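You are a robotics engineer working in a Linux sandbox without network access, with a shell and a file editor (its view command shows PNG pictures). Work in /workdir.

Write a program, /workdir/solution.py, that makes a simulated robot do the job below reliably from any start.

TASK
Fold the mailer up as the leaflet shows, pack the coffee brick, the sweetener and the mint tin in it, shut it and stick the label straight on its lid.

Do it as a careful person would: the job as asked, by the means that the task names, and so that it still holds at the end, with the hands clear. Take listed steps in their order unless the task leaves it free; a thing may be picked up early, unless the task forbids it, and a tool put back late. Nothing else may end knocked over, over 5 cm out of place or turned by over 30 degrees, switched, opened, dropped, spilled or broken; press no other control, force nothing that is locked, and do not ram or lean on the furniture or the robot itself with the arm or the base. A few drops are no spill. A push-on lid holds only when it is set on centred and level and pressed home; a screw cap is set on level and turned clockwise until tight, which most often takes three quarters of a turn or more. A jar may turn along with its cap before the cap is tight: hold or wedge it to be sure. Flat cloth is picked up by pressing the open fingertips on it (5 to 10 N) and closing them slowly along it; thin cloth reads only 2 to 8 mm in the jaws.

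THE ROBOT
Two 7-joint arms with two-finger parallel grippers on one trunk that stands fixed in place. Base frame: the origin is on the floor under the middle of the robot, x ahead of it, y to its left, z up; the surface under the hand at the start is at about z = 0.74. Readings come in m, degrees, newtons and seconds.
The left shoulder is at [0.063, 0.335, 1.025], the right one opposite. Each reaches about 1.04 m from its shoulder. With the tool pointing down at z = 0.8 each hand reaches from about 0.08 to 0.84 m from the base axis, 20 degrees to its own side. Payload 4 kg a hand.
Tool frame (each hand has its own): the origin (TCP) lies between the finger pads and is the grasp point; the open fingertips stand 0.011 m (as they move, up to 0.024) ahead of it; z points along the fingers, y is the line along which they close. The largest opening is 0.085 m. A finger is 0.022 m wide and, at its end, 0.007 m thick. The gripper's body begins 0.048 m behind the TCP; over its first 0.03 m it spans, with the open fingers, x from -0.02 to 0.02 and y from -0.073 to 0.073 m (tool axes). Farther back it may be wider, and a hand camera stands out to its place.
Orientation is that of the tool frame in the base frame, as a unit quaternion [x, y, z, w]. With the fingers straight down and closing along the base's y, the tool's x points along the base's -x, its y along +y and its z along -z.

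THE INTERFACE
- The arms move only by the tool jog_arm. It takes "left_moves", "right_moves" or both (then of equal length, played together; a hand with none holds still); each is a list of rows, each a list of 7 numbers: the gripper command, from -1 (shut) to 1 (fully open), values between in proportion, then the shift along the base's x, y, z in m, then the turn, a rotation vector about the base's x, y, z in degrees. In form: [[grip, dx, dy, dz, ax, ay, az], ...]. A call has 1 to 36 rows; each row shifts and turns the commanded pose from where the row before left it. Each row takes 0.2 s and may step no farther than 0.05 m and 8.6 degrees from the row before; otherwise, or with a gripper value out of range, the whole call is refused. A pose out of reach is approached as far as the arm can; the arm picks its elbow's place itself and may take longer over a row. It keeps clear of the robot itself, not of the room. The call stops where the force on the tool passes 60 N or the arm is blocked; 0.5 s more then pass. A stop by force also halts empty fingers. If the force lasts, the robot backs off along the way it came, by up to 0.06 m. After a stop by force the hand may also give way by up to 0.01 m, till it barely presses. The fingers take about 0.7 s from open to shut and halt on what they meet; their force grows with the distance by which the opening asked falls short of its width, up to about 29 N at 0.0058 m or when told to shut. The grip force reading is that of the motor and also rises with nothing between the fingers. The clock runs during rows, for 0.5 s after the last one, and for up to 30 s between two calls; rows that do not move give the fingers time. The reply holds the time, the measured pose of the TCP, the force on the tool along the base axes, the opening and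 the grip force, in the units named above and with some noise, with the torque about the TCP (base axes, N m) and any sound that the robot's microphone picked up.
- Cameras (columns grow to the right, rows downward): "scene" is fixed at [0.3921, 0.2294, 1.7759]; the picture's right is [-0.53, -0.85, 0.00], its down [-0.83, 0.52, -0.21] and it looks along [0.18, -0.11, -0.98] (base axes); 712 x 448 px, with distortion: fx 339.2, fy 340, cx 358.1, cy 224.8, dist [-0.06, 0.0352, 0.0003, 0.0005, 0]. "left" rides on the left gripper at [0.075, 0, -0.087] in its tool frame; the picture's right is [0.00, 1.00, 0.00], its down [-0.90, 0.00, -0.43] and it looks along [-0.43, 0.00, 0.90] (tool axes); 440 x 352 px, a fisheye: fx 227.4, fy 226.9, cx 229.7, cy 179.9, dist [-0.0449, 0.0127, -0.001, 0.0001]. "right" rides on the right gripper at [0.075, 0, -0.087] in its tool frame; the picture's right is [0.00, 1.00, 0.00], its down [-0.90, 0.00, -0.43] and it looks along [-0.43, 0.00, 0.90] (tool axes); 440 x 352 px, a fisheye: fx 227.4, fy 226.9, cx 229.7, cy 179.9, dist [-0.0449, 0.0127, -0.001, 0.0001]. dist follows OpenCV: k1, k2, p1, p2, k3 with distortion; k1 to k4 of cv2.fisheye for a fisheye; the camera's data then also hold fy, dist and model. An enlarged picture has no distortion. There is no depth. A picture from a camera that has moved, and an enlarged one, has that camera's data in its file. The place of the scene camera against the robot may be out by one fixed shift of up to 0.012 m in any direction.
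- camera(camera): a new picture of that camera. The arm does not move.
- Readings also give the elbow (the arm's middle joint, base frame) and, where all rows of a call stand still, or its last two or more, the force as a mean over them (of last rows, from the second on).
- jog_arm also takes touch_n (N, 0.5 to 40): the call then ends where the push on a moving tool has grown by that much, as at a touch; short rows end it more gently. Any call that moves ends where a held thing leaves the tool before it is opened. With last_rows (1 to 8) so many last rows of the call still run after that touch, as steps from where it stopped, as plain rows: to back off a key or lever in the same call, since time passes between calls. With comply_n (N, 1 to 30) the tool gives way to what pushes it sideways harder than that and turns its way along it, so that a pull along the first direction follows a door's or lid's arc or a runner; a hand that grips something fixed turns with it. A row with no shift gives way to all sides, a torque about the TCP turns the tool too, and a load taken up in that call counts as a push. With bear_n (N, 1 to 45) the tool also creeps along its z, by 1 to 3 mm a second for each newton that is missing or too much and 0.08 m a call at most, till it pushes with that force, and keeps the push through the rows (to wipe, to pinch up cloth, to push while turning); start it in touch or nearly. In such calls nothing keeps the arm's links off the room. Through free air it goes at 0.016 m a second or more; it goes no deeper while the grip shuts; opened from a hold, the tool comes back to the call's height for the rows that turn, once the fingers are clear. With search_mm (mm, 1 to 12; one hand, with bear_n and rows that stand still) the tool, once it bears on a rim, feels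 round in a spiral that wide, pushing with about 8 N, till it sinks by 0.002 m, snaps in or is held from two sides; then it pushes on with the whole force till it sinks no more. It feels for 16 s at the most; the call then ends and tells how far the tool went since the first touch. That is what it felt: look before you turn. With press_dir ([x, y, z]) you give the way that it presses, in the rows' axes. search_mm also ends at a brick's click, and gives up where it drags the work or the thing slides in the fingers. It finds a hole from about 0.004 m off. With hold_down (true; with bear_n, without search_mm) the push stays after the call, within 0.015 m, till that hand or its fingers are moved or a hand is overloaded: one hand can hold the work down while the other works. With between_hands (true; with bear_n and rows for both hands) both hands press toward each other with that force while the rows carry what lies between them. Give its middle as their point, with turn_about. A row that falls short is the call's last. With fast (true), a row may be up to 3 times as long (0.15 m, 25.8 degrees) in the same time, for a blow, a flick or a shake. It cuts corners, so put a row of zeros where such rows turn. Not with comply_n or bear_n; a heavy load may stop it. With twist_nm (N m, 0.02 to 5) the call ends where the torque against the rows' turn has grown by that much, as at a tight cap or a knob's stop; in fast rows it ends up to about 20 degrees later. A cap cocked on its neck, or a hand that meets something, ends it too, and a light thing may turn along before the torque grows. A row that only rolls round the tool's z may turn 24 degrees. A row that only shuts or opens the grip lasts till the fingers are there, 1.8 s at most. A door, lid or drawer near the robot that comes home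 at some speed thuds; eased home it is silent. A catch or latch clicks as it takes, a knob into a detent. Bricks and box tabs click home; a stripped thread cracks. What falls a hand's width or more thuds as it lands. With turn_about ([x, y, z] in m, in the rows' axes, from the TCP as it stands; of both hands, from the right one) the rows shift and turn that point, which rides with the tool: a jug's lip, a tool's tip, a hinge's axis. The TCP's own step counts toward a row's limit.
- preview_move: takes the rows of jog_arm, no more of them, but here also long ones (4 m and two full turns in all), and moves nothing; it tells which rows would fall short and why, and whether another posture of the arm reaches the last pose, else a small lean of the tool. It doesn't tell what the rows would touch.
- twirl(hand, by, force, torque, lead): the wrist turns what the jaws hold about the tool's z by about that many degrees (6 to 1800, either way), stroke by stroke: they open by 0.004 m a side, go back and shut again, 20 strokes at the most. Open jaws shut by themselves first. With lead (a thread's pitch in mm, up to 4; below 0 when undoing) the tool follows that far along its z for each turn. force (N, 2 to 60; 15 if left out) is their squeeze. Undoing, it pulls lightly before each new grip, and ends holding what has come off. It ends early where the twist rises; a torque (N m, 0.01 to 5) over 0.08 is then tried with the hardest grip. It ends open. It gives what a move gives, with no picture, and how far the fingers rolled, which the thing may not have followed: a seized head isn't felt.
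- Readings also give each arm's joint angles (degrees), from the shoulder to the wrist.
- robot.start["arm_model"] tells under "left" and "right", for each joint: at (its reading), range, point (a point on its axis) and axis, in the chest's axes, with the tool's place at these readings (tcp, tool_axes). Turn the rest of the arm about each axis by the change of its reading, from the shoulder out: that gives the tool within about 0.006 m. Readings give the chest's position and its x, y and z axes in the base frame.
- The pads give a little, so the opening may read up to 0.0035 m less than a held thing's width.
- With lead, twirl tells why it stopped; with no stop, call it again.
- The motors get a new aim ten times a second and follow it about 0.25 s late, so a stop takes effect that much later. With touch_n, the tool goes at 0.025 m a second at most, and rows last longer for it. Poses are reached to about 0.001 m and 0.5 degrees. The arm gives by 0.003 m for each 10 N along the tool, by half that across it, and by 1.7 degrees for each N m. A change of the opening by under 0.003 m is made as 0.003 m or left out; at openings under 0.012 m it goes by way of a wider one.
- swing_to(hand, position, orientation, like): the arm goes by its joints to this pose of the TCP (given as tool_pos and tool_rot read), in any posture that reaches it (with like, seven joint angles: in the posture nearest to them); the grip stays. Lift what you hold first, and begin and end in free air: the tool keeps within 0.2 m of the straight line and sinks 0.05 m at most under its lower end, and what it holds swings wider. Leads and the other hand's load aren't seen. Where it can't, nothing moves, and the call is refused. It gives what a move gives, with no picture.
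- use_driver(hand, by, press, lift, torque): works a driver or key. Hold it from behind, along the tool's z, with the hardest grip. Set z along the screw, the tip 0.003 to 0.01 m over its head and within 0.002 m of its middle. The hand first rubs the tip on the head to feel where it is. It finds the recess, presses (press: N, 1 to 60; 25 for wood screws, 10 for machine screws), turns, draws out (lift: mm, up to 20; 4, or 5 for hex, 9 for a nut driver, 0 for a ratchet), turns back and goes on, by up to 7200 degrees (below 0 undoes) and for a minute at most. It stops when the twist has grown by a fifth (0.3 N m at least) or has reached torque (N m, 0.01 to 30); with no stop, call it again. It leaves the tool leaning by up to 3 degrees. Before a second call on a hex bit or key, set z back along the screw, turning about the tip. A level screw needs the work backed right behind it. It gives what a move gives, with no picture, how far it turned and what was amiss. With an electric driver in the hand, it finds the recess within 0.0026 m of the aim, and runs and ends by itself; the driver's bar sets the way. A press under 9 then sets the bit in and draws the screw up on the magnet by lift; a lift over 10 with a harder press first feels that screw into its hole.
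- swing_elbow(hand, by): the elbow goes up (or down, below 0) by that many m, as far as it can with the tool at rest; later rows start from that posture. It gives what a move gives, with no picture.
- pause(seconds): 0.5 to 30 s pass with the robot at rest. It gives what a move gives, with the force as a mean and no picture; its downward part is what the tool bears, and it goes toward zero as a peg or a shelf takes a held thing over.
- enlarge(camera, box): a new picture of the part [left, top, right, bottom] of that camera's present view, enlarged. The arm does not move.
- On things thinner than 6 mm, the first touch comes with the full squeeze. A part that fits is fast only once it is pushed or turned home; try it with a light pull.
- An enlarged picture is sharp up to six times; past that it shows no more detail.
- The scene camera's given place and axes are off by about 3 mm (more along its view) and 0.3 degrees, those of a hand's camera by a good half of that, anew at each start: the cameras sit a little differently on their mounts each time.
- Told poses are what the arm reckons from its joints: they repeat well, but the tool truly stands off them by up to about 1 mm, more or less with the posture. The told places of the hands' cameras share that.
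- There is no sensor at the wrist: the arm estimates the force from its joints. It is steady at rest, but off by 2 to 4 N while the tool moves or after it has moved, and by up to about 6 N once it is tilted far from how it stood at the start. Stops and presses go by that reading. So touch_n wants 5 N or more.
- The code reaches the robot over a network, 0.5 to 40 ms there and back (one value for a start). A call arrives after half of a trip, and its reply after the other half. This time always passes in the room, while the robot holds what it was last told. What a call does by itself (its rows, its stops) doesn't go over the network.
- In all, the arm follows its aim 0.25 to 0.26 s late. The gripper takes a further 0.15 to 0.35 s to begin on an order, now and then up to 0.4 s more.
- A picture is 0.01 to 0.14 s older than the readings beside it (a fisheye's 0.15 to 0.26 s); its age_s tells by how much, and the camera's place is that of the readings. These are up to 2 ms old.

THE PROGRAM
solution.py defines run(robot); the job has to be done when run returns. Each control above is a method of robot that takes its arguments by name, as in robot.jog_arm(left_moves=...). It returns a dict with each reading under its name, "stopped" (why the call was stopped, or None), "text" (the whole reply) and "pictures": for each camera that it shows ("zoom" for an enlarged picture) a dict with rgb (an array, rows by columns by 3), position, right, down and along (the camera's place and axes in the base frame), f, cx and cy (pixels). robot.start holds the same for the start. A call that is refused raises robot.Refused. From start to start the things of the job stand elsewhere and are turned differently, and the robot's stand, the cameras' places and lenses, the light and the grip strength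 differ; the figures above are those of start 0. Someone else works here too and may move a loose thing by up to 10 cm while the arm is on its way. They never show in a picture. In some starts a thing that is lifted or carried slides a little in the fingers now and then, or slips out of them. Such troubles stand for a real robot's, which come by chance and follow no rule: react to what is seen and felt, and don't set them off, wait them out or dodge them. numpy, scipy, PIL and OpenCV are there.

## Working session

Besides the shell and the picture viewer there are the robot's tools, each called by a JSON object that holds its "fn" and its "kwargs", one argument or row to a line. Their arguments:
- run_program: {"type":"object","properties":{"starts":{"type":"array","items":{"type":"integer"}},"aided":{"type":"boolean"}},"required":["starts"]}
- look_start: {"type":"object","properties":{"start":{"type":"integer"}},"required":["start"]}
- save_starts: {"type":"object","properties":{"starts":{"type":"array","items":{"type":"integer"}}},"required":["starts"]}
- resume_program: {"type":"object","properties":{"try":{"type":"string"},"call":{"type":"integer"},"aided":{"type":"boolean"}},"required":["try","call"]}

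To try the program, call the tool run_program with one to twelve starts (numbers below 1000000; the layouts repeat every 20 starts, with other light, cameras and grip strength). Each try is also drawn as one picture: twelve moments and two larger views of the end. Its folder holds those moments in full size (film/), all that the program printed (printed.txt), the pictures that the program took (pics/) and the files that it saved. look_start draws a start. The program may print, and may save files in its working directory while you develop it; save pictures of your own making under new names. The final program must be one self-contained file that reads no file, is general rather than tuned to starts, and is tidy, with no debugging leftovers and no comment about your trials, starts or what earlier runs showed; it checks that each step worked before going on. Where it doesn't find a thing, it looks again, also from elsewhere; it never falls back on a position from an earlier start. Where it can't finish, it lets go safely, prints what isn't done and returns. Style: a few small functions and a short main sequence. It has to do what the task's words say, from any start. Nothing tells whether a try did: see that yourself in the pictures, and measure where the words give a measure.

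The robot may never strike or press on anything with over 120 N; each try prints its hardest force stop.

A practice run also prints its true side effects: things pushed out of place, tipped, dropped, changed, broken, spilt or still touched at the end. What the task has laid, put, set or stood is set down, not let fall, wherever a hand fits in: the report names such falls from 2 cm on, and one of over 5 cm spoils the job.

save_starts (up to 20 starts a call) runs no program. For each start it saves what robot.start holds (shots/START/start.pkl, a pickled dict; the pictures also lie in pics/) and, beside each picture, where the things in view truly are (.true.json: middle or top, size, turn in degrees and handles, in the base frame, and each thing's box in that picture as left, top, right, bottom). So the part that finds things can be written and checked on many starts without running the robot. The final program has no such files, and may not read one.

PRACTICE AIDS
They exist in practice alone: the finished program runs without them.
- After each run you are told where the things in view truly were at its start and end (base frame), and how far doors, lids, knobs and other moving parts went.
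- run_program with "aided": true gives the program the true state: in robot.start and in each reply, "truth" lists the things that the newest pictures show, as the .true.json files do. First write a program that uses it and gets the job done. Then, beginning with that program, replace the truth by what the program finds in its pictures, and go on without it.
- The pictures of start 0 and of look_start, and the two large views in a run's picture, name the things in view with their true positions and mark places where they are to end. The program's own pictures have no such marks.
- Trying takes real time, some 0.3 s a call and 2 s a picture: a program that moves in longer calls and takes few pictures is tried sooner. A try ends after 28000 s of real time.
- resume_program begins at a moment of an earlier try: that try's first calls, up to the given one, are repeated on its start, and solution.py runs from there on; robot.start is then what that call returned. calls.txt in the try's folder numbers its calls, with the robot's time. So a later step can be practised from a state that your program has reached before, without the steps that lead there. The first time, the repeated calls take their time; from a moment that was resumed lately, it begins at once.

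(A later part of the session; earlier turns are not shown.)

{"fn": "run_program", "kwargs": {
  "starts": [4,9,19,8],
  "aided": true
}}

```text
start 4: the program ran to its end; ended at 643 s after 281 calls; force stops 1, the hardest at 60 N; side effects: none; picture: runs/083_start4/film.png
truly, at the start (base frame, m): mailer middle [0.69, 0.043, 0.741], turned 96.0 degrees; coffee brick middle [0.426, 0.239, 0.751], turned -91.0 degrees; mailer inside top [0.686, 0.043, 0.743], turned 96.0 degrees; sweetener middle [0.532, 0.262, 0.75], turned -139.0 degrees; mint tin middle [0.791, 0.345, 0.75], turned 158.0 degrees; label middle [0.537, -0.317, 0.815], turned -98.0 degrees; mailer left lid wing middle [0.501, -0.095, 0.741], turned to 0.0 degrees (shut 90.0, open 0.0); mailer left back ear middle [0.604, -0.097, 0.741], turned to 0.0 degrees (shut 90.0, open 0.0); label feeder middle [0.572, -0.322, 0.777], turned -98.0 degrees; mailer right inner wall middle [0.668, 0.255, 0.741], turned to 0.0 degrees (shut 90.0, open 0.0); mailer lid middle [0.49, 0.022, 0.741], turned to 0.0 degrees (shut 90.0, open 0.0); mailer left wall top middle [0.708, -0.132, 0.741], turned to 0.0 degrees (shut 90.0, open 0.0); mailer left outer wall middle [0.704, -0.094, 0.741], turned to 0.0 degrees (shut 90.0, open 0.0); mailer back wall middle [0.589, 0.033, 0.741], turned to -0.0 degrees (shut 90.0, open 0.0); mailer right wall top middle [0.671, 0.218, 0.741], turned to 0.0 degrees (shut 90.0, open 0.0); mailer left inner wall middle [0.712, -0.169, 0.741], turned to 0.0 degrees (shut 90.0, open 0.0)
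truly, at the end (base frame, m): label middle [0.537, -0.317, 0.815], turned -98.0 degrees; mailer right wall top middle [0.511, -0.07, 0.811], turned to 82.1 degrees (shut 90.0, open 0.0); mailer left wall top middle [0.51, 0.13, 0.811], turned to 81.2 degrees (shut 90.0, open 0.0); mailer right outer wall middle [0.511, -0.074, 0.776], turned to 89.7 degrees (shut 90.0, open 0.0); mailer left outer wall middle [0.51, 0.133, 0.776], turned to 89.7 degrees (shut 90.0, open 0.0); mailer right lid wing middle [0.511, -0.063, 0.782], turned to 89.2 degrees (shut 90.0, open 0.0); mailer left lid wing middle [0.51, 0.122, 0.782], turned to 89.2 degrees (shut 90.0, open 0.0); mailer right inner wall middle [0.511, -0.067, 0.777], turned to 97.2 degrees (shut 90.0, open 0.0); mailer left inner wall middle [0.51, 0.126, 0.778], turned to 98.1 degrees (shut 90.0, open 0.0); label feeder middle [0.572, -0.322, 0.777], turned -98.0 degrees; mailer lid middle [0.511, 0.03, 0.808], turned to 91.0 degrees (shut 90.0, open 0.0); mailer front wall middle [0.443, 0.029, 0.776], turned to 89.3 degrees (shut 90.0, open 0.0); mailer tuck flap middle [0.446, 0.03, 0.775], turned to 88.7 degrees (shut 90.0, open 0.0); mailer back wall middle [0.576, 0.03, 0.776], turned to 91.1 degrees (shut 90.0, open 0.0); green coffee capsule middle [0.53, -0.47, 0.762], turned -23.0 degrees; purple coffee capsule middle [0.445, -0.47, 0.762], turned -90.0 degrees
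truly, parts that move: mailer left lid wing turns from 90 (shut) to 0 (open) degrees: 0 at the start, -0.9 to 89.2 on the way, 89.2 at the end; mailer left back ear turns from 90 (shut) to 0 (open) degrees: 0 at the start, -22.3 to 90.1 on the way, 89.6 at the end; mailer right inner wall turns from 90 (shut) to 0 (open) degrees: 0 at the start, 0 to 125.4 on the way, 97.2 at the end; mailer lid turns from 90 (shut) to 0 (open) degrees: 0 at the start, -1.5 to 91 on the way, 91 at the end; mailer left wall top turns from 90 (shut) to 0 (open) degrees: 0 at the start, -0.7 to 82.9 on the way, 81.2 at the end; mailer left outer wall turns from 90 (shut) to 0 (open) degrees: 0 at the start, -9 to 90.4 on the way, 89.7 at the end; mailer back wall turns from 90 (shut) to 0 (open) degrees: -0 at the start, -0.1 to 147.2 on the way, 91.1 at the end; mailer right wall top turns from 90 (shut) to 0 (open) degrees: 0 at the start, 0 to 86.1 on the way, 82.1 at the end

start 9: the program ran to its end; ended at 178 s after 96 calls; force stops 0; side effects: none; picture: runs/083_start9/film.png
truly, at the start (base frame, m): mailer middle [0.504, -0.138, 0.741], turned 14.0 degrees; coffee brick middle [0.359, 0.243, 0.751], turned 22.0 degrees; mailer inside top [0.503, -0.134, 0.743], turned 14.0 degrees; sweetener middle [0.535, 0.238, 0.75], turned 179.0 degrees; mint tin middle [0.664, 0.228, 0.75], turned -2.0 degrees; label middle [0.649, -0.33, 0.815], turned -128.0 degrees; mailer tuck flap middle [0.432, 0.149, 0.741], turned to -0.0 degrees (shut 90.0, open 0.0); mailer front wall middle [0.529, -0.236, 0.741], turned to 0.0 degrees (shut 90.0, open 0.0); mailer right lid wing middle [0.57, 0.086, 0.741], turned to 0.0 degrees (shut 90.0, open 0.0); mailer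 left front ear middle [0.402, -0.267, 0.741], turned to -0.0 degrees (shut 90.0, open 0.0); mailer lid middle [0.456, 0.056, 0.741], turned to 0.0 degrees (shut 90.0, open 0.0); mailer left outer wall middle [0.37, -0.172, 0.741], turned to 0.0 degrees (shut 90.0, open 0.0); mailer right front ear middle [0.655, -0.203, 0.741], turned to -0.0 degrees (shut 90.0, open 0.0); mailer left wall top middle [0.334, -0.181, 0.741], turned to 0.0 degrees (shut 90.0, open 0.0); mailer back wall middle [0.48, -0.04, 0.741], turned to -0.0 degrees (shut 90.0, open 0.0); mailer right outer wall middle [0.638, -0.105, 0.741], turned to 0.0 degrees (shut 90.0, open 0.0)
truly, at the end (base frame, m): mailer middle [0.408, -0.078, 0.741], turned -92.0 degrees; coffee brick middle [0.359, 0.243, 0.751], turned 22.0 degrees; mailer inside top [0.412, -0.078, 0.743], turned -92.0 degrees; sweetener middle [0.535, 0.238, 0.75], turned 179.0 degrees; mint tin middle [0.664, 0.228, 0.75], turned -2.0 degrees; label middle [0.649, -0.33, 0.815], turned -128.0 degrees; mailer right lid wing middle [0.475, -0.199, 0.876], turned to 0.1 degrees (shut 90.0, open 0.0); purple coffee capsule middle [0.395, -0.52, 0.762], turned -90.0 degrees; mailer right inner wall middle [0.4, -0.291, 0.742], turned to 0.0 degrees (shut 90.0, open 0.0); green coffee capsule middle [0.48, -0.52, 0.762], turned -23.0 degrees; mailer tuck flap middle [0.471, -0.08, 0.969], turned to 21.9 degrees (shut 90.0, open 0.0); mailer right wall top middle [0.401, -0.254, 0.742], turned to 0.0 degrees (shut 90.0, open 0.0); mailer right back ear middle [0.481, -0.209, 0.774], turned to -20.9 degrees (shut 90.0, open 0.0); mailer right front ear middle [0.318, -0.201, 0.773], turned to -29.1 degrees (shut 90.0, open 0.0);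 mailer right outer wall middle [0.403, -0.216, 0.742], turned to 0.0 degrees (shut 90.0, open 0.0); mailer lid middle [0.479, -0.081, 0.875], turned to 0.0 degrees (shut 90.0, open 0.0)
truly, parts that move: mailer tuck flap turns from 90 (shut) to 0 (open) degrees: -0 at the start, -10.1 to 96.9 on the way, 21.9 at the end; mailer front wall turns from 90 (shut) to 0 (open) degrees: 0 at the start, 0 to 103.4 on the way, 83.9 at the end; mailer right lid wing turns from 90 (shut) to 0 (open) degrees: 0 at the start, 0 to 0.1 on the way, 0.1 at the end; mailer left front ear turns from 90 (shut) to 0 (open) degrees: -0 at the start, -29.2 to -0 on the way, -29.1 at the end; mailer lid turns from 90 (shut) to 0 (open) degrees: 0 at the start, 0 to 5.7 on the way, 0 at the end; mailer left outer wall turns from 90 (shut) to 0 (open) degrees: 0 at the start, -10.5 to 0.1 on the way, 0.1 at the end; mailer right front ear turns from 90 (shut) to 0 (open) degrees: -0 at the start, -29.2 to 0.3 on the way, -29.1 at the end; mailer left wall top turns from 90 (shut) to 0 (open) degrees: 0 at the start, -0.7 to 4 on the way, -0.7 at the end

start 19: the program ran to its end; ended at 599 s after 264 calls; force stops 0; side effects: none; picture: runs/083_start19/film.png
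truly, at the start (base frame, m): mailer middle [0.343, -0.124, 0.741], turned -95.0 degrees; coffee brick middle [0.522, 0.119, 0.751], turned -60.0 degrees; mailer inside top [0.347, -0.125, 0.743], turned -95.0 degrees; sweetener middle [0.657, 0.214, 0.75], turned 158.0 degrees; mint tin middle [0.663, 0.088, 0.75], turned -65.0 degrees; label middle [0.447, -0.452, 0.815], turned -77.0 degrees; label feeder middle [0.482, -0.444, 0.777], turned -77.0 degrees; mailer right lid wing middle [0.534, -0.259, 0.741], turned to 0.0 degrees (shut 90.0, open 0.0); mailer right back ear middle [0.431, -0.263, 0.741], turned to 0.0 degrees (shut 90.0, open 0.0); mailer right inner wall middle [0.325, -0.337, 0.741], turned to 0.0 degrees (shut 90.0, open 0.0); mailer right wall top middle [0.328, -0.3, 0.741], turned to 0.0 degrees (shut 90.0, open 0.0); mailer right outer wall middle [0.331, -0.262, 0.741], turned to 0.0 degrees (shut 90.0, open 0.0); mailer lid middle [0.543, -0.142, 0.741], turned to -0.0 degrees (shut 90.0, open 0.0); green coffee capsule middle [0.43, -0.57, 0.762], turned -23.0 degrees; mailer back wall middle [0.444, -0.133, 0.741], turned to -0.0 degrees (shut 90.0, open 0.0); mailer tuck flap middle [0.638, -0.15, 0.741], turned to -0.0 degrees (shut 90.0, open 0.0)
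truly, at the end (base frame, m): label middle [0.515, 0.027, 0.81], turned -91.0 degrees; label feeder middle [0.482, -0.444, 0.777], turned -77.0 degrees; green coffee capsule middle [0.43, -0.57, 0.762], turned -23.0 degrees; purple coffee capsule middle [0.345, -0.57, 0.762], turned -90.0 degrees; mailer left wall top middle [0.51, 0.13, 0.811], turned to 87.1 degrees (shut 90.0, open 0.0); mill crank middle [0.555, 0.573, 0.758], turned -90.0 degrees; mailer left outer wall middle [0.51, 0.134, 0.776], turned to 89.6 degrees (shut 90.0, open 0.0); mailer left lid wing middle [0.511, 0.122, 0.782], turned to 89.4 degrees (shut 90.0, open 0.0); mailer left inner wall middle [0.51, 0.126, 0.777], turned to 92.3 degrees (shut 90.0, open 0.0); purple coffee capsule middle [0.43, -0.655, 0.762], turned 4.0 degrees; green coffee capsule middle [0.345, -0.655, 0.762], turned 71.0 degrees; pod tier middle [0.56, -0.6, 0.755], turned -90.0 degrees; mailer right wall top middle [0.511, -0.07, 0.811], turned to 82.9 degrees (shut 90.0, open 0.0); mailer right front ear middle [0.474, -0.07, 0.775], turned to 89.6 degrees (shut 90.0, open 0.0); mailer right outer wall middle [0.511, -0.073, 0.776], turned to 89.6 degrees (shut 90.0, open 0.0); shaft bridge middle [0.625, 0.58, 0.747], turned -90.0 degrees
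truly, parts that move: mailer right lid wing turns from 90 (shut) to 0 (open) degrees: 0 at the start, -1.4 to 99.6 on the way, 89.2 at the end; mailer right back ear turns from 90 (shut) to 0 (open) degrees: 0 at the start, -24 to 90 on the way, 89.6 at the end; mailer right inner wall turns from 90 (shut) to 0 (open) degrees: 0 at the start, 0 to 124.6 on the way, 96.4 at the end; mailer right wall top turns from 90 (shut) to 0 (open) degrees: 0 at the start, 0 to 87 on the way, 82.9 at the end; mailer right outer wall turns from 90 (shut) to 0 (open) degrees: 0 at the start, 0 to 90.4 on the way, 89.6 at the end; mailer lid turns from 90 (shut) to 0 (open) degrees: -0 at the start, -1.5 to 91.5 on the way, 91.5 at the end; mailer back wall turns from 90 (shut) to 0 (open) degrees: -0 at the start, -0.1 to 147.9 on the way, 90.5 at the end; mailer tuck flap turns from 90 (shut) to 0 (open) degrees: -0 at the start, -8.5 to 111.6 on the way, 88.1 at the end

start 8: the program ran to its end; ended at 77 s after 42 calls; force stops 2, the hardest at 69 N; side effects: none; picture: runs/083_start8/film.png
truly, at the start (base frame, m): mailer middle [0.387, -0.024, 0.741], turned -74.0 degrees; coffee brick middle [0.286, 0.326, 0.751], turned 3.0 degrees; mailer inside top [0.391, -0.022, 0.743], turned -74.0 degrees; sweetener middle [0.56, 0.247, 0.75], turned 91.0 degrees; mint tin middle [0.665, 0.208, 0.75], turned 42.0 degrees; label middle [0.471, -0.395, 0.815], turned -66.0 degrees; mailer left lid wing middle [0.548, 0.146, 0.741], turned to 0.0 degrees (shut 90.0, open 0.0); mailer left back ear middle [0.447, 0.129, 0.741], turned to 0.0 degrees (shut 90.0, open 0.0); mailer right outer wall middle [0.426, -0.156, 0.741], turned to 0.0 degrees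 (shut 90.0, open 0.0); mailer left inner wall middle [0.328, 0.181, 0.741], turned to 0.0 degrees (shut 90.0, open 0.0); mailer right wall top middle [0.437, -0.192, 0.741], turned to 0.0 degrees (shut 90.0, open 0.0); mailer left wall top middle [0.338, 0.145, 0.741], turned to 0.0 degrees (shut 90.0, open 0.0); mailer right inner wall middle [0.447, -0.228, 0.741], turned to 0.0 degrees (shut 90.0, open 0.0); mailer right back ear middle [0.519, -0.12, 0.741], turned to 0.0 degrees (shut 90.0, open 0.0); mailer left outer wall middle [0.349, 0.109, 0.741], turned to 0.0 degrees (shut 90.0, open 0.0); mailer right front ear middle [0.328, -0.176, 0.741], turned to -0.0 degrees (shut 90.0, open 0.0)
truly, at the end (base frame, m): mailer middle [0.405, -0.029, 0.741], turned -91.0 degrees; coffee brick middle [0.286, 0.326, 0.751], turned 3.0 degrees; mailer inside top [0.409, -0.029, 0.743], turned -91.0 degrees; sweetener middle [0.56, 0.247, 0.75], turned 91.0 degrees; mint tin middle [0.665, 0.208, 0.75], turned 42.0 degrees; label middle [0.471, -0.395, 0.815], turned -66.0 degrees; label feeder middle [0.503, -0.38, 0.777], turned -66.0 degrees; green coffee capsule middle [0.43, -0.52, 0.762], turned -23.0 degrees; purple coffee capsule middle [0.345, -0.52, 0.762], turned -90.0 degrees; mailer right inner wall middle [0.403, -0.242, 0.742], turned to 0.0 degrees (shut 90.0, open 0.0); mailer right wall top middle [0.404, -0.205, 0.742], turned to 0.1 degrees (shut 90.0, open 0.0); purple coffee capsule middle [0.43, -0.605, 0.762], turned 4.0 degrees; mailer left inner wall middle [0.407, 0.184, 0.742], turned to -0.0 degrees (shut 90.0, open 0.0); mailer right front ear middle [0.322, -0.158, 0.771], turned to 0.0 degrees (shut 90.0, open 0.0); green coffee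 capsule middle [0.345, -0.605, 0.762], turned 71.0 degrees; mailer right outer wall middle [0.404, -0.167, 0.742], turned to 0.0 degrees (shut 90.0, open 0.0)
truly, parts that move: mailer left lid wing turns from 90 (shut) to 0 (open) degrees: 0 at the start, 0 to 0 on the way, 0 at the end; mailer left back ear turns from 90 (shut) to 0 (open) degrees: 0 at the start, 0 to 0.1 on the way, 0.1 at the end; mailer right outer wall turns from 90 (shut) to 0 (open) degrees: 0 at the start, 0 to 0 on the way, 0 at the end; mailer left inner wall turns from 90 (shut) to 0 (open) degrees: 0 at the start, 0 to 0 on the way, -0 at the end; mailer right wall top turns from 90 (shut) to 0 (open) degrees: 0 at the start, 0 to 0.1 on the way, 0.1 at the end; mailer left wall top turns from 90 (shut) to 0 (open) degrees: 0 at the start, 0 to 0 on the way, 0 at the end; mailer right inner wall turns from 90 (shut) to 0 (open) degrees: 0 at the start, 0 to 0 on the way, 0 at the end; mailer right back ear turns from 90 (shut) to 0 (open) degrees: 0 at the start, 0 to 0 on the way, 0 at the end
```

```bash
cd /workdir; grep -v '^    \. ' runs/083_start19/log.txt | cut -c1-210
```

```text
== 0 survey  #0 t=0
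  look1 #5 t=9 339,-127,-95 err -3.6,-3.0,0.2 q=0.98 
  good coffee brick 518,117 err -3.9,-2.3,-0.3
  good sweetener 651,207 err -5.9,-7.5,0.2
  good mint tin 659,86 err -4.5,-1.8,79.0
  near 224 far 780 label err 0.8,-0.6,-0.2
== 1 slide_blank  #5 t=9
  look2 #9 t=18 344,-126,-95 err 1.1,-2.4,-0.3 q=0.81 
  calib True -5,-1 0.43 1.0016 err 1.4,-1.8,-0.3
  look3 #16 t=26 399,-117,-90 err 0.7,-1.6,-0.4 q=1.24 
== 2 crease_front_wall  #16 t=26
  look4 #20 t=30 398,-117,-90 err 0.4,-2.0,-0.3 q=0.85 
  look5 #31 t=53 402,-117,-91 err 0.6,-1.7,-0.3 q=0.86 fw=88 lfe=-29 rfe=-29
  sees True 0.4 0.4 0.1 0.0 | 0.1 0.1 0.0 -0.0 | 1.2 1.1 1.1 nan |
== 3 place_for_flap  #31 t=53
  look6 #35 t=57 401,-117,-91 err 1.1,-1.7,-0.2 q=1.47 fw=88 lfe=-29 rfe=-29
== 4 crease_flap  #37 t=64
  look7 #41 t=67 375,-115,-90 err 1.1,-1.4,-0.4 q=1.03 
  look8 #51 t=85 375,-114,-91 err 1.8,-1.2,-0.0 q=0.97 tf=5
  sees False 1.1 1.1 1.1 1.1 | 1.0 1.0 0.8 0.8 | 1.0 0.9 0.9 1.0 |
  FAILED
== 4 crease_flap  #51 t=85
  look9 #58 t=98 374,-113,-91 err 1.3,-1.4,-0.4 q=0.97 tf=68
  sees True 0.1 0.1 0.0 0.1 | 1.1 1.1 1.1 1.1 | 0.1 0.1 0.1 0.1 |
== 5 raise_lid  #58 t=98
  look10 #62 t=102 374,-113,-91 err 0.8,-1.1,-0.3 q=1.15 lfe=-29 tf=68
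  look11 #71 t=126 369,-113,-93 err 0.6,-2.0,-0.9 q=0.93 bw=57 fw=88 lfe=-29 tf=18
  sees True 1.0 1.0 1.1 1.1 | 0.2 0.2 0.2 0.2 | 0.1 0.1 0.1 0.1 |
== 6 crease_back_wall  #71 t=126
  look12 #76 t=142 370,-112,-93 err 1.9,-1.4,-0.5 q=1.13 bw=88 lbe=-20 lfe=-29 rbe=-20
  sees True 1.1 1.2 1.2 | 0.4 0.3 0.4 | 0.1 0.1 0.1 |
== 7 place_for_side right #76 t=142
  look13 #80 t=146 369,-112,-92 err 0.9,-0.9,-0.1 q=1.00 bw=87 fw=84 lbe=-20 lfe=-29 rfe=-29 tf=24
== 8 fold_ears right #82 t=155
   MOVED coffee brick 522,119,751 -> 583,159,751 -94.0 0
  look14 #86 t=156 471,36,-91 err 2.3,-0.1,-0.6 q=0.40 bw=80 fw=88 lbe=-18 lfe=-29 tf=24
  look15 #95 t=184 471,36,-91 err 2.2,-0.2,-0.5 q=0.50 bw=80 fw=80 lbe=-18 lfe=-29 rbe=84 rfe=86
  sees True 0.1 0.0 -0.0 | 0.0 0.1 0.1 | 0.3 0.3 0.4 |
  sees True 0.0 0.1 0.1 | -0.0 0.1 0.1 | 0.1 0.1 0.2 |
== 9 square_walls right #95 t=184
== 10 crease_inner_wall right #97 t=199
  look16 #103 t=213 471,36,-91 err 2.2,-3.2,-0.5 q=0.00 bw=88 fw=88 lbe=-18 lfe=-28 rbe=84 rfe=86 riw=68
  sees True 0.0 0.1 0.5 0.4 | 0.4 0.4 0.4 0.4 | 0.2 0.1 0.0 0.0 |
== 11 raise_outer_wall right #103 t=213
  look17 #109 t=225 471,36,-91 err 2.2,-5.2,-0.5 q=0.00 bw=85 fw=88 lbe=-18 lfe=-28 rfe=86 riw=67 rwt=9
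  sees True 0.0 0.1 0.1 0.1 | 0.4 0.4 0.4 0.4 | 0.1 0.2 0.1 0.1 |
== 12 roll_inner_wall right #109 t=225
   STOP #111 stopped in row 8 (right hand): the held thing left the tool; the commanded pose is now the measured one
   STOP #112 stopped in row 12 (right hand): the held thing left the tool; the commanded pose is now the measured one
   TEXT #119 heard: click, click
== 13 place_for_side left #119 t=259
  look18 #123 t=264 471,36,-91 err 2.1,0.5,0.2 q=0.60 bw=87 fw=88 rbe=90 rfe=90 riw=93 row=90 rwt=86 tf=26
== 14 fold_ears left #125 t=273
  look19 #129 t=276 470,-132,-90 err 1.8,-2.1,0.0 q=0.79 bw=88 fw=90 rbe=90 rfe=90 riw=94 row=90 rwt=86 tf=26
  look20 #138 t=303 470,-133,-90 err 1.6,-2.6,0.0 q=0.78 bw=88 fw=88 lfe=92 rbe=90 rfe=90 riw=95 row=90 rwt=84
  sees True 0.1 0.1 0.0 | 0.0 0.1 0.1 | 1.1 1.1 1.1 |
  sees True 0.1 0.2 0.1 | 0.0 0.0 0.0 | 1.1 1.1 1.1 |
== 15 square_walls left #138 t=303
== 16 crease_inner_wall left #140 t=317
  look21 #146 t=330 471,-130,-91 err 1.9,1.7,0.1 q=1.00 bw=91 fw=90 liw=73 rbe=90 rfe=90 riw=96 row=90 rwt=84
  sees True 0.0 0.1 0.1 0.5 | 0.0 0.0 0.0 0.0 | 1.1 1.0 1.1 1.1 |
== 17 raise_outer_wall left #146 t=330
  look22 #152 t=343 471,-132,-91 err 2.2,0.9,-0.1 q=1.00 bw=91 fw=90 liw=73 rbe=90 rfe=90 riw=96 row=90 rwt=84
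  sees True 0.0 0.0 0.0 0.1 | -0.0 -0.1 -0.1 -0.0 | 1.0 1.1 1.0 1.0 |
== 18 roll_inner_wall left #152 t=343
   STOP #154 stopped in row 21 (left hand): the held thing left the tool; the commanded pose is now the measured one
   TEXT #157 heard: click, click
== 19 pack coffee brick #159 t=369
  look23 #163 t=372 475,-137,-85 err 2.0,-2.6,0.2 q=1.00 lbe=90 lfe=90 liw=91 low=90 lwt=88 rwt=84 tf=26
  good coffee brick 582,157 err -0.5,-2.4,0.6
  good sweetener 659,205 err 2.0,-9.1,-0.6
  good mint tin 665,85 err 2.0,-2.6,65.0
  good coffee brick 591,153 err 8.4,-5.6,0.6
== 20 pack sweetener #170 t=390
   MOVED coffee brick 583,159,751 -> 478,-101,754 -174.0 0
  look24 #174 t=394 475,-137,-85 err 1.7,-2.6,0.3 q=1.07 liw=91 low=90 lwt=88 rfe=90 row=90 rwt=84 tf=26
  good sweetener 652,209 err -5.4,-5.1,0.6
  good mint tin 665,85 err 2.0,-2.6,65.0
  good sweetener 653,207 err -4.5,-7.2,0.2
== 21 pack mint tin #181 t=410
   MOVED coffee brick 478,-101,754 -> 477,-82,754 -180.0 0
   MOVED sweetener 657,214,750 -> 481,-146,753 -175.0 0
  look25 #185 t=414 475,-137,-85 err 1.7,-2.5,0.2 q=1.07 liw=91 low=90 lwt=88 rfe=90 row=90 rwt=84 tf=26
  good mint tin 665,85 err 2.0,-2.6,65.0
  good mint tin 665,82 err 2.2,-5.7,-51.6
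== 22 place_for_lid  #192 t=430
   TEXT #193 left hand SHORT: row 6 (row 6: the arm would meet the other arm; short by 0.011 m and 0.0 degrees)
   TEXT #193 right hand SHORT: row 6 (row 6: the arm would meet the other arm; short by 0.021 m and 0.0 degrees)
   STOP #193 stopped in row 6 (left hand): the arm was blocked (arm near the other arm); the commanded pose is now the meas
  look26 #193 t=432 475,-137,-85 err 1.7,-2.5,0.2 q=1.07 
  BLOCKED stopped in row 6 (left hand): the arm was blocked (arm near the other arm); the commanded pose is now the measured one l -48,-4,70 e-0,0,0 F1,1,3 o57.2 j69,67,59,49,-53,84,-124 | r 126,-80,194 e0,0,0 
== 22 place_for_lid  #195 t=442
   MOVED sweetener 481,-146,753 -> 487,-131,753 -179.0 0
   MOVED mint tin 663,88,750 -> 481,-180,753 -63.0 0
  look27 #199 t=445 480,-135,-82 err 1.4,0.6,-0.2 q=1.71 bw=90 fw=90 liw=91 lwt=88 riw=96 row=90 rwt=84 tf=17
== 23 fold_flap  #201 t=454
   MOVED coffee brick 480,-83,754 -> 516,81,754 175.0 0
   MOVED sweetener 487,-131,753 -> 518,32,753 173.0 0
   MOVED mint tin 481,-180,753 -> 505,-15,753 -71.0 0
  look28 #205 t=457 512,27,-90 err 2.6,-2.2,-0.5 q=1.57 bw=90 fw=90 lwt=88 riw=96 row=90 rwt=83 tf=17
  look29 #213 t=471 512,27,-90 err 2.6,-2.6,-0.5 q=1.07 bw=90 fw=90 lwt=88 riw=96 row=90 rwt=83 tf=66
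== 24 fold_wing left #213 t=471
  look30 #219 t=490 512,30,-90 err 2.6,-1.2,0.1 q=1.79 bw=88 fw=90 llw=90 lwt=88 riw=96 row=90 rwt=83 tf=66
  sees True 0.1 0.0 0.0 | 0.0 0.1 0.1 | 1.3 0.6 0.1 |
== 25 fold_wing right #219 t=490
   STOP #220 stopped in row 4 (right hand): the held thing left the tool; the commanded pose is now the measured one
   TEXT #221 right hand SHORT: row 26 (row 26: joint 6, 7 at its end; short by 0.001 m and 3.0 degrees)
   swing #222 t=508 -36,46,-33,89,-33,65,118
  look31 #225 t=508 512,29,-90 err 2.9,-2.2,-0.1 q=1.36 bw=89 fw=90 lbe=90 lfe=90 liw=92 llw=90 low=90 lwt=88 rwt=83 tf=66
  look32 #233 t=524 512,27,-91 err 1.7,-4.0,-0.7 q=1.25 bw=88 fw=90 liw=92 llw=90 low=90 lwt=87 rlw=89 rwt=83 tf=66
  sees True 0.2 0.1 0.1 | 1.2 0.6 0.3 | 0.1 0.0 0.1 |
== 26 shut_lid  #233 t=524
   STOP #237 stopped in row 4 (left hand): the held thing left the tool; the commanded pose is now the measured one
  look33 #241 t=549 512,28,-90 err 1.7,-2.4,-0.1 q=0.98 liw=92 llw=89 low=90 lwt=87 lid=91 rbe=90 rfe=90 riw=96 rlw=89 row=90 rwt=83
  sees True 2.3 2.3 1.8 1.8 | 1.7 1.7 0.3 0.1 | 0.5 0.1 1.5 1.6 |
== 27 take_label  #241 t=549
  label True err -0.4,-1.3,-0.3 q=0.50
   swing #245 t=555 -54,55,14,90,-48,103,-138
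  label True err -0.4,-0.5,-0.5 q=1.33
== 28 lay_label  #250 t=562
   swing #252 t=568 8,37,-3,133,-125,61,-133
  look34 #255 t=568 511,27,-90 err 0.9,-2.6,-0.2 q=0.66 liw=92 llw=89 low=90 lwt=87 lid=91 rfe=90 riw=96 rlw=89 row=90 rwt=83
== 29 press_label  #258 t=576
  look35 #264 t=599 513,27,-90 err 2.0,-2.5,-0.2 q=0.95 liw=92 llw=89 low=90 lwt=87
END t=599
```

View /workdir/runs/083_start19/film.png

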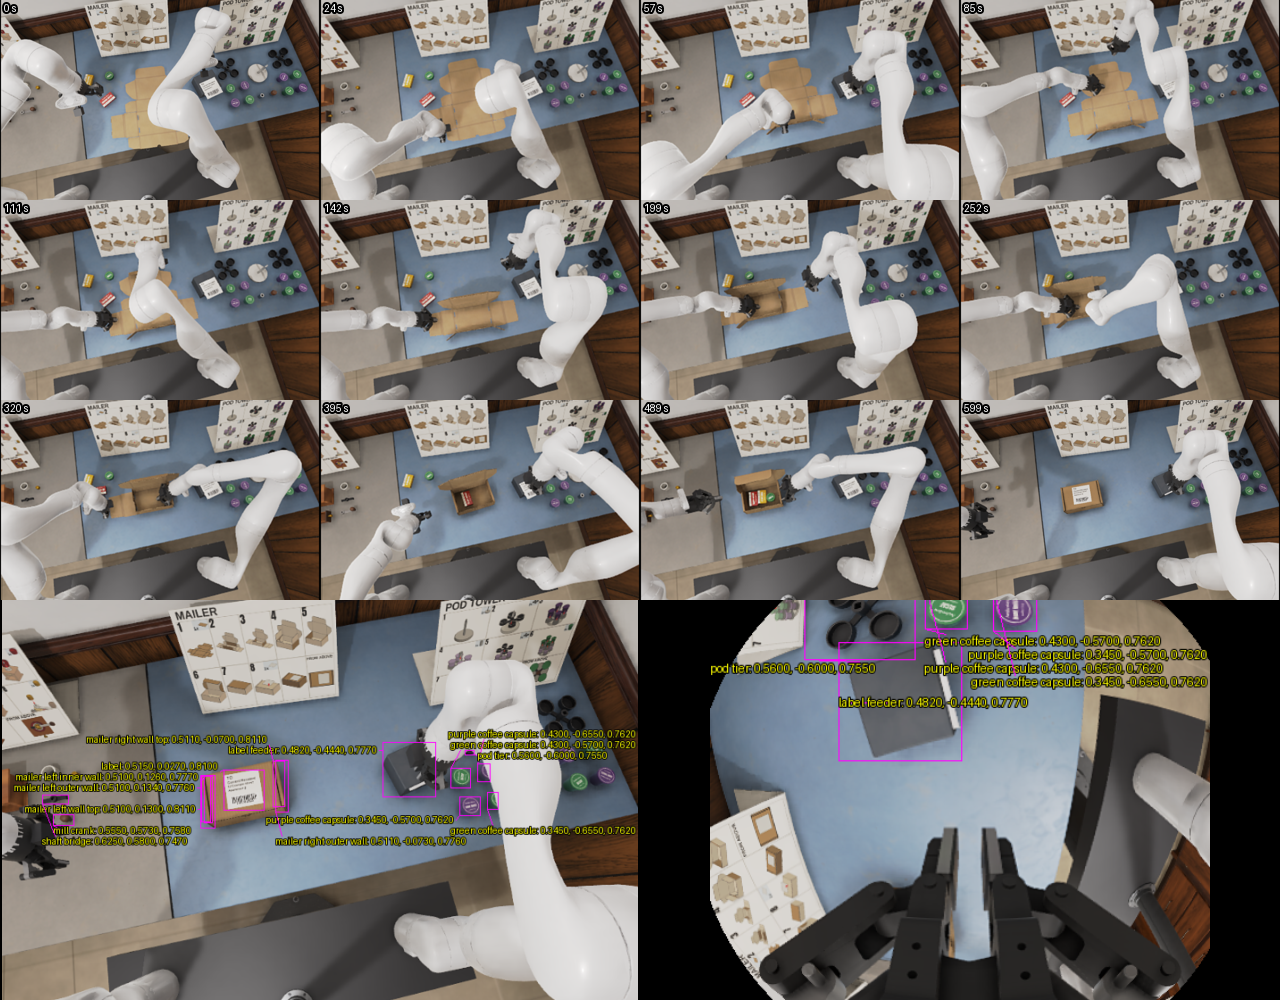

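```bash
cd /workdir && grep -v '^    \. \|sees True\|  good ' runs/083_start4/log.txt | cut -c1-170; echo; tail -32 runs/083_start8/log.txt | cut -c1-200
```

```text
== 0 survey  #0 t=0
  look1 #5 t=9 690,46,96 err -0.0,2.9,-0.2 q=1.02 
  near 324 far 860 label err 0.2,-1.5,0.4
== 1 slide_blank  #5 t=9
  look2 #9 t=22 690,44,96 err -0.4,1.2,-0.1 q=1.19 
  calib True 1,3 -0.19 1.0047 err -0.9,0.2,-0.0
   MOVED coffee brick 426,239,751 -> 449,323,751 -86.0 0
   MOVED sweetener 532,262,750 -> 562,276,750 -142.0 0
  look3 #18 t=46 542,-5,38 err -0.2,0.4,0.3 q=0.91 
  FAILED
== 1 slide_blank  #18 t=46
  look4 #22 t=49 542,-5,38 err 0.1,0.2,0.4 q=1.12 
  calib True 1,3 -0.19 1.0047 err 0.1,0.2,0.4
   MOVED coffee brick 449,323,751 -> 496,358,751 -26.0 0
   MOVED sweetener 562,276,750 -> 658,295,750 -102.0 0
  look5 #30 t=66 496,-17,-9 err -0.7,-0.1,0.4 q=1.25 
  FAILED
== 1 slide_blank  #30 t=66
  look6 #34 t=69 497,-17,-8 err 0.2,-0.2,0.6 q=1.24 
  calib True 1,3 -0.19 1.0047 err 0.2,-0.2,0.6
   MOVED sweetener 658,295,750 -> 694,292,750 -61.0 0
  look7 #41 t=82 449,40,-90 err -0.1,0.3,0.1 q=1.48 
== 2 crease_front_wall  #41 t=82
  look8 #45 t=85 449,40,-90 err -0.3,0.5,-0.0 q=0.91 
  look9 #56 t=108 450,40,-91 err -0.6,0.5,0.3 q=1.05 fw=88 lfe=-29 rfe=-29
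== 3 place_for_flap  #56 t=108
  look10 #60 t=113 450,40,-91 err -0.2,-0.4,0.2 q=1.49 fw=88 lfe=-29 rfe=-29
== 4 crease_flap  #62 t=120
  look11 #66 t=124 401,-40,-90 err -0.1,0.6,-0.1 q=1.29 
  look12 #76 t=142 399,-37,-92 err -0.2,-0.1,0.4 q=1.08 fw=88 tf=5
  sees False 1.1 1.0 1.0 1.1 | 1.0 1.0 0.8 0.8 | 1.2 1.0 1.0 1.0 |
  FAILED
== 4 crease_flap  #76 t=142
  look13 #83 t=155 398,-35,-92 err -0.4,0.0,-0.3 q=0.99 fw=88 tf=67
== 5 raise_lid  #83 t=155
  look14 #87 t=160 398,-36,-92 err -0.4,-0.8,-0.2 q=1.28 lfe=-29 tf=67
  look15 #96 t=182 397,-34,-93 err -0.4,0.9,0.4 q=1.07 bw=58 fw=88 lfe=-29 tf=17
== 6 crease_back_wall  #96 t=182
  look16 #101 t=198 397,-34,-92 err -0.0,0.7,0.5 q=1.07 bw=86 lbe=-17 lfe=-29 rbe=-17
== 7 place_for_side right #101 t=198
  look17 #105 t=202 397,-35,-92 err -0.2,-0.3,0.5 q=1.48 bw=86 fw=87 lbe=-17 lfe=-29 rfe=-29 tf=22
== 8 fold_ears right #107 t=210
  look18 #111 t=213 471,90,-90 err 0.1,-0.7,0.2 q=0.97 bw=80 fw=88 lbe=-17 lfe=-29 tf=22
  look19 #120 t=241 469,92,-91 err -0.3,-0.3,-0.1 q=0.93 bw=78 fw=80 lbe=-17 lfe=-29 rbe=86 rfe=89
== 9 square_walls right #120 t=241
== 10 crease_inner_wall right #122 t=256
  look20 #128 t=270 469,92,-91 err -0.7,-0.9,0.1 q=0.53 bw=88 fw=89 lbe=-17 lfe=-29 rfe=89 riw=72 rwt=3
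== 11 raise_outer_wall right #128 t=270
  look21 #134 t=283 469,92,-91 err -0.7,-0.6,0.1 q=0.53 bw=87 fw=88 lbe=-17 lfe=-29 rfe=89 riw=72
== 12 roll_inner_wall right #134 t=283
   TEXT #142 heard: click, click
== 13 place_for_side left #142 t=314
  look22 #146 t=320 469,92,-91 err -0.9,-0.7,-0.1 q=1.08 bw=88 fw=89 rbe=90 rfe=90 riw=94 row=90 rwt=85 tf=26
== 14 fold_ears left #148 t=328
  look23 #152 t=331 470,-110,-90 err 0.1,0.3,0.4 q=1.06 bw=88 fw=90 rbe=90 rfe=90 riw=94 row=90 rwt=85 tf=26
  look24 #161 t=359 470,-110,-90 err 0.1,0.4,0.4 q=1.19 bw=88 fw=88 lfe=94 rbe=90 rfe=90 riw=96 row=90 rwt=83
== 15 square_walls left #161 t=359
== 16 crease_inner_wall left #163 t=374
  look25 #169 t=388 471,-110,-90 err 0.0,0.4,-0.0 q=1.27 bw=91 fw=91 lfe=94 liw=69 rbe=90 rfe=90 riw=96 row=90 rwt=83
== 17 raise_outer_wall left #169 t=388
  look26 #175 t=400 472,-112,-90 err -0.2,0.6,-0.2 q=1.27 bw=90 fw=91 liw=68 lwt=8 rbe=90 rfe=90 riw=96 row=90 rwt=83
== 18 roll_inner_wall left #175 t=400
   STOP #177 stopped in row 19 (left hand): the held thing left the tool; the commanded pose is now the measured one
   TEXT #184 heard: click, click
== 19 pack coffee brick #184 t=432
  look27 #188 t=436 475,-118,-85 err -0.8,-0.0,-0.2 q=1.50 lbe=90 lfe=90 liw=97 low=90 lwt=82 rwt=83 tf=23
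== 20 pack sweetener #195 t=451
   MOVED coffee brick 497,371,751 -> 477,-85,754 5.0 0
  look28 #199 t=456 475,-118,-85 err 0.1,0.3,-0.1 q=1.57 fw=91 liw=97 low=90 lwt=82 rfe=90 rwt=83 tf=23
   TEXT #201 left hand SHORT: row 9 (row 9: joint 7 at its end; short by 0.007 m and 2.0 degrees)
   swing #202 t=468 -12,47,-10,70,-15,56,75
== 21 pack mint tin #207 t=481
   MOVED coffee brick 477,-85,754 -> 476,-64,754 0.0 0
   MOVED sweetener 694,292,750 -> 480,-129,753 5.0 0
  look29 #211 t=485 475,-118,-85 err -0.8,0.2,-0.3 q=1.57 liw=97 low=90 lwt=82 rfe=90 rwt=83 tf=23
== 22 place_for_lid  #218 t=502
   TEXT #219 left hand SHORT: row 10 (row 10: the arm would meet the other arm; short by 0.009 m and 3.0 degrees)
   STOP #219 stopped in row 11 (right hand): the force on the tool passed its limit at 60 N (the readings are from after th
  look30 #219 t=505 475,-118,-85 err -0.8,0.2,-0.3 q=1.57 
  BLOCKED stopped in row 11 (right hand): the force on the tool passed its limit at 60 N (the readings are from after the stop) (hand on the other arm); the com l -32,-34
== 22 place_for_lid  #221 t=515
   MOVED mint tin 791,345,750 -> 473,-165,753 113.0 0
  look31 #225 t=517 472,-117,-86 err -0.5,-0.5,0.4 q=1.75 bw=90 fw=90 lfe=90 liw=97 lwt=82 riw=97 row=90 rwt=83 tf=23
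== 23 fold_flap  #227 t=525
   MOVED coffee brick 474,-63,754 -> 516,84,754 -5.0 0
   MOVED sweetener 478,-116,753 -> 515,31,753 -3.0 0
   MOVED mint tin 473,-165,753 -> 507,-18,753 109.0 0
  look32 #231 t=527 510,31,-90 err 0.3,-0.1,0.3 q=2.00 bw=90 fw=90 riw=97 row=90 rwt=83 tf=23
  look33 #239 t=541 510,31,-90 err 0.0,0.1,0.0 q=1.75 bw=90 fw=90 lwt=82 riw=97 row=90 rwt=83 tf=66
== 24 fold_wing left #239 t=541
  look34 #245 t=559 510,32,-90 err 0.3,0.3,0.3 q=2.00 bw=89 fw=90 llw=89 lwt=82 riw=97 row=90 rwt=83 tf=65
== 25 fold_wing right #245 t=559
   STOP #246 stopped in row 4 (right hand): the held thing left the tool; the commanded pose is now the measured one
   TEXT #247 right hand SHORT: row 27 (row 27: joint 6, 7 at its end; short by 0.003 m and 4.0 degrees)
   swing #248 t=578 -35,45,-32,89,-33,65,118
  look35 #251 t=578 510,32,-90 err 0.5,0.3,0.5 q=1.61 bw=89 fw=90 lbe=90 lfe=90 liw=98 llw=89 low=90 lwt=82 tf=65
  look36 #259 t=594 510,30,-90 err 0.1,-1.6,0.1 q=1.39 bw=88 fw=90 liw=98 llw=89 low=90 lwt=82 rlw=89 rwt=82 tf=65
== 26 shut_lid  #259 t=594
   STOP #263 stopped in row 4 (left hand): the held thing left the tool; the commanded pose is now the measured one
  look37 #267 t=618 509,31,-90 err -1.3,-0.2,0.4 q=1.50 liw=98 llw=89 low=90 lwt=81 lid=91 rbe=90 rfe=90 riw=97 rlw=89 row=90 rwt=82
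  sees False 1.4 1.4 1.7 1.7 | 1.5 1.5 0.5 0.4 | 0.6 0.7 1.6 1.6 |
  FAILED
== 26 shut_lid  #267 t=618
  look38 #271 t=620 509,30,-90 err -1.2,-0.7,0.3 q=1.20 bw=91 fw=89 liw=98 llw=89 low=90 lwt=81 lid=91 rlw=89 rwt=82 tf=89
   STOP #277 stopped in row 5 (left hand): the held thing left the tool; the commanded pose is now the measured one
  look39 #281 t=643 509,30,-90 err -1.3,-0.3,0.3 q=1.48 liw=98 llw=89 low=90 lwt=81 lid=91 riw=97 rlw=89 row=90 rwt=82
  sees False 1.4 1.4 1.7 1.7 | 1.5 1.5 0.6 0.4 | 0.6 0.6 1.6 1.6 |
  FAILED
UNFINISHED its check failed

    . #12 t=24 l 135,130,1 e4,1,1 F6,2,4 o0.0 j26,42,3,105,-3,33,-112 | r 158,-106,0 e3,-0,1 F9,-2,9 o0.0 j27,33,2,134,-4,14,-111
    . #13 t=26 l 182,83,110 e0,-0,0 F-0,1,-1 o0.0 j23,31,2,99,-1,50,-111 | r 182,-83,109 e-1,-0,-1 F-1,1,-0 o0.0 j26,13,2,130,-1,37,-113
  look3 #16 t=26 405,-29,-90 err 2.1,1.5,0.3 q=1.49 
== 2 crease_front_wall  #16 t=26
    . #17 t=29 l 26,-152,110 e1,0,0 F2,0,-0 o0.0 j43,26,-23,112,14,45,-74 | r 29,46,114 e-1,1,-1 F1,-1,-0 o0.0 j-2,36,-18,108,-39,42,-74
  look4 #20 t=29 405,-28,-90 err 2.0,1.9,0.2 q=0.82 
    . #21 t=31 r -1,45,12 e-1,0,-2 F-1,-2,3 o0.0 j0,50,-22,109,-45,27,-65
    . #22 t=32 r -1,45,9 e-2,2,16 F3,-3,35 o0.0 j-1,51,-23,109,-45,26,-63
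    . #23 t=33 r -1,45,9 e-5,4,16 F-1,0,35 o0.0 j-2,51,-24,110,-46,25,-62
    . #24 t=36 l 26,-148,1 e1,-5,2 F-0,-11,5 o0.0 j47,39,-17,117,22,27,-80
    . #25 t=41 l 27,-115,59 e2,-5,1 F2,-8,4 o0.0 j40,34,-21,111,18,39,-72
    . #26 t=43 l 26,-66,69 e1,14,19 F12,3,44 o0.0 j37,34,-20,107,19,42,-69
   STOP #27 stopped in row 3 (left hand): the force on the tool passed its limit at 66 N (the readings are from after the 
  look5 #27 t=44 405,-28,-90 err 2.0,1.9,0.2 q=0.82 
  BLOCKED stopped in row 3 (left hand): the force on the tool passed its limit at 66 N (the readings are from after the stop); the commanded pose is now the mea l 27,-75,68 e-0,0,0 F-0,0,2 o0.0 j37,32
    . #28 t=47 l 27,-75,291 e-0,0,1 F0,0,-1 o0.0 j32,15,-25,89,8,73,-58 | r -1,46,289 e0,-0,-1 F-1,-1,0 o0.0 j4,20,-14,94,-34,64,-94
    . #29 t=51 l 408,-3,270 e0,0,0 F-0,-0,1 o0.0 j-3,6,7,102,-1,72,-80 | r 352,-6,269 e-0,0,-1 F-1,-0,1 o0.0 j-8,6,1,102,0,71,-82
== 2 crease_front_wall  #29 t=51
    . #30 t=54 l 25,-151,112 e-0,1,2 F1,1,2 o0.0 j41,26,-26,111,16,46,-76 | r 30,45,113 e0,-0,-1 F-1,0,0 o0.0 j-2,36,-19,108,-38,41,-75
  look6 #33 t=54 407,-27,-90 err 1.6,1.5,0.7 q=0.79 fw=48
    . #34 t=56 r 0,45,12 e0,0,-2 F0,-0,1 o0.0 j-1,50,-23,109,-43,26,-67
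    . #35 t=58 r 0,45,9 e-1,2,16 F4,-2,37 o0.0 j-2,51,-24,109,-44,25,-65
    . #36 t=58 r 0,45,9 e-3,5,14 F-2,4,32 o0.0 j-2,51,-25,109,-44,24,-64
    . #37 t=62 l 25,-142,1 e-0,0,2 F1,-1,-1 o0.0 j46,39,-17,117,24,27,-81
    . #38 t=67 l 24,-47,60 e-1,63,2 F1,-4,-1 o0.0 j33,38,-22,103,19,43,-66
    . #39 t=69 l 25,-75,70 e0,5,20 F10,-2,42 o0.0 j36,34,-21,107,19,42,-69
   STOP #40 stopped in row 3 (left hand): the force on the tool passed its limit at 69 N (the readings are from after the 
  look7 #40 t=70 407,-27,-90 err 1.6,1.5,0.7 q=0.79 
  BLOCKED stopped in row 3 (left hand): the force on the tool passed its limit at 69 N (the readings are from after the stop); the commanded pose is now the mea l 25,-75,69 e-0,0,0 F1,1,0 o0.0 j35,33,
    . #41 t=74 l 26,-76,290 e0,-1,-0 F1,1,-1 o0.0 j30,16,-27,88,8,74,-58 | r 1,45,289 e1,0,-1 F-1,0,-1 o0.0 j3,20,-16,93,-33,64,-95
    . #42 t=77 l 408,-9,270 e0,-1,-0 F-0,0,0 o0.0 j-5,6,5,103,-1,71,-80 | r 353,-4,269 e0,0,-1 F-1,-1,2 o0.0 j-10,6,-1,102,-0,71,-81
UNFINISHED stopped in row 3 (left hand): the force on the tool passed its limit at 69 N (the readings are from after the stop); the commanded pose is now the measured one
```

```bash
cd /workdir && grep -v '^    \. \|sees True\|  good ' runs/083_start9/log.txt | cut -c1-170 | head -40; tail -14 runs/083_start9/log.txt | cut -c1-190
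```

```text
== 0 survey  #0 t=0
  look1 #5 t=9 504,-130,14 err 0.4,7.7,0.0 q=0.92 
  near 276 far 820 label err -0.9,2.4,0.2
== 1 slide_blank  #5 t=9
  look2 #9 t=20 504,-130,14 err 0.4,7.8,0.0 q=0.79 
  calib True 1,10 -0.08 1.0030 err -1.0,-2.5,0.1
  look3 #17 t=36 456,-125,-8 err -1.9,-2.2,-0.3 q=1.29 
  FAILED
== 1 slide_blank  #17 t=36
  look4 #21 t=39 456,-125,-8 err -1.6,-2.1,-0.2 q=0.90 
  calib True 1,10 -0.08 1.0030 err -1.6,-2.1,-0.2
  look5 #28 t=52 399,-82,-90 err -1.5,-1.7,-0.0 q=0.79 
== 2 crease_front_wall  #28 t=52
  look6 #32 t=56 399,-82,-90 err -1.9,-2.2,-0.1 q=0.38 
  look7 #43 t=79 400,-82,-90 err -2.1,-2.0,-0.5 q=0.44 fw=88 lfe=-29 rfe=-29
== 3 place_for_flap  #43 t=79
== 4 crease_flap  #43 t=79
  look8 #47 t=83 411,-86,-90 err -1.6,-1.9,0.4 q=0.85 
  look9 #57 t=100 410,-83,-91 err -1.2,-2.1,0.3 q=0.65 tf=5
  sees False 1.3 1.1 1.1 1.1 | 1.0 1.0 0.7 0.6 | 1.3 1.0 1.0 1.0 |
  FAILED
== 4 crease_flap  #57 t=100
  look10 #64 t=114 408,-81,-92 err -1.8,-1.9,0.3 q=0.61 tf=68
== 5 raise_lid  #64 t=114
  look11 #68 t=118 408,-80,-92 err -1.7,-2.4,0.4 q=1.17 lfe=-29 tf=68
  look12 #77 t=141 406,-82,-92 err -1.6,-3.9,-0.1 q=1.43 bw=58 fw=88 lfe=-29 tf=17
== 6 crease_back_wall  #77 t=141
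  look13 #82 t=157 406,-81,-92 err -1.9,-3.2,-0.2 q=1.07 bw=88 lbe=-21 lfe=-29 rbe=-21
== 7 place_for_side right #82 t=157
  look14 #87 t=161 406,-81,-92 err -1.9,-3.2,-0.2 q=0.07 bw=88 fw=84 lbe=-21 lfe=-29 rfe=-29 tf=22
  BLOCKED the mailer does not show l 46,-67,140 e1,1,0 F0,0,-0 o60.3 j51,29,-2,96,2,55,-142 | r 298,3,269 e0,0,0 F1,-1,-2 o0.0 j21,6,33,104,-4,71,-77
== 7 place_for_side right #89 t=168
  look15 #94 t=171 406,-81,-92 err -1.9,-3.2,-0.2 q=0.07 bw=88 fw=84 lbe=-21 lfe=-29 rfe=-29 tf=22
  BLOCKED the mailer does not show l 44,-67,141 e-1,1,1 F-1,-0,0 o60.3 j52,29,-1,96,0,55,-140 | r 299,5,271 e1,-0,1 F2,1,0 o0.0 j21,6,33,103,-4,72,-77
UNFINISHED the mailer does not show
  sees True 1.3 1.2 1.2 | 0.4 0.4 0.4 | 0.0 -0.0 -0.0 |
== 7 place_for_side right #82 t=157
    . #83 t=161 l 46,-67,140 e1,1,0 F0,0,-0 o60.3 j51,29,-2,96,2,55,-142 | r 298,3,269 e-1,-2,-1 F1,-1,-2 o0.0 j21,6,33,104,-4,71,-77
  look14 #87 t=161 406,-81,-92 err -1.9,-3.2,-0.2 q=0.07 bw=88 fw=84 lbe=-21 lfe=-29 rfe=-29 tf=22
  BLOCKED the mailer does not show l 46,-67,140 e1,1,0 F0,0,-0 o60.3 j51,29,-2,96,2,55,-142 | r 298,3,269 e0,0,0 F1,-1,-2 o0.0 j21,6,33,104,-4,71,-77
    . #88 t=165 l 46,-66,290 e0,0,0 F1,-1,1 o60.3 j50,21,-4,79,2,80,-141 | r 298,3,291 e1,0,1 F1,-1,-1 o0.0 j21,5,33,100,-3,75,-77
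    . #89 t=168 l 461,-24,270 e0,0,0 F0,-1,-1 o60.3 j8,6,19,103,-2,72,-79 | r 299,5,271 e1,-0,1 F1,1,1 o0.0 j21,6,33,103,-4,72,-77
== 7 place_for_side right #89 t=168
    . #90 t=171 l 44,-67,141 e-1,1,1 F-1,-0,0 o60.3 j52,29,-1,96,0,55,-140 | r 299,5,271 e1,-0,1 F2,1,0 o0.0 j21,6,33,103,-4,72,-77
  look15 #94 t=171 406,-81,-92 err -1.9,-3.2,-0.2 q=0.07 bw=88 fw=84 lbe=-21 lfe=-29 rfe=-29 tf=22
  BLOCKED the mailer does not show l 44,-67,141 e-1,1,1 F-1,-0,0 o60.3 j52,29,-1,96,0,55,-140 | r 299,5,271 e1,-0,1 F2,1,0 o0.0 j21,6,33,103,-4,72,-77
    . #95 t=175 l 44,-67,290 e-1,-0,0 F-0,-1,-0 o60.3 j52,21,-0,79,-0,80,-140 | r 299,6,290 e-0,0,0 F1,0,-0 o0.0 j21,6,33,100,-3,76,-77
    . #96 t=178 l 459,-24,270 e-2,-1,0 F0,-1,-1 o60.3 j11,6,22,103,-3,72,-78 | r 298,5,270 e-0,-0,0 F1,1,-1 o0.0 j21,6,33,103,-3,72,-77
UNFINISHED the mailer does not show
```

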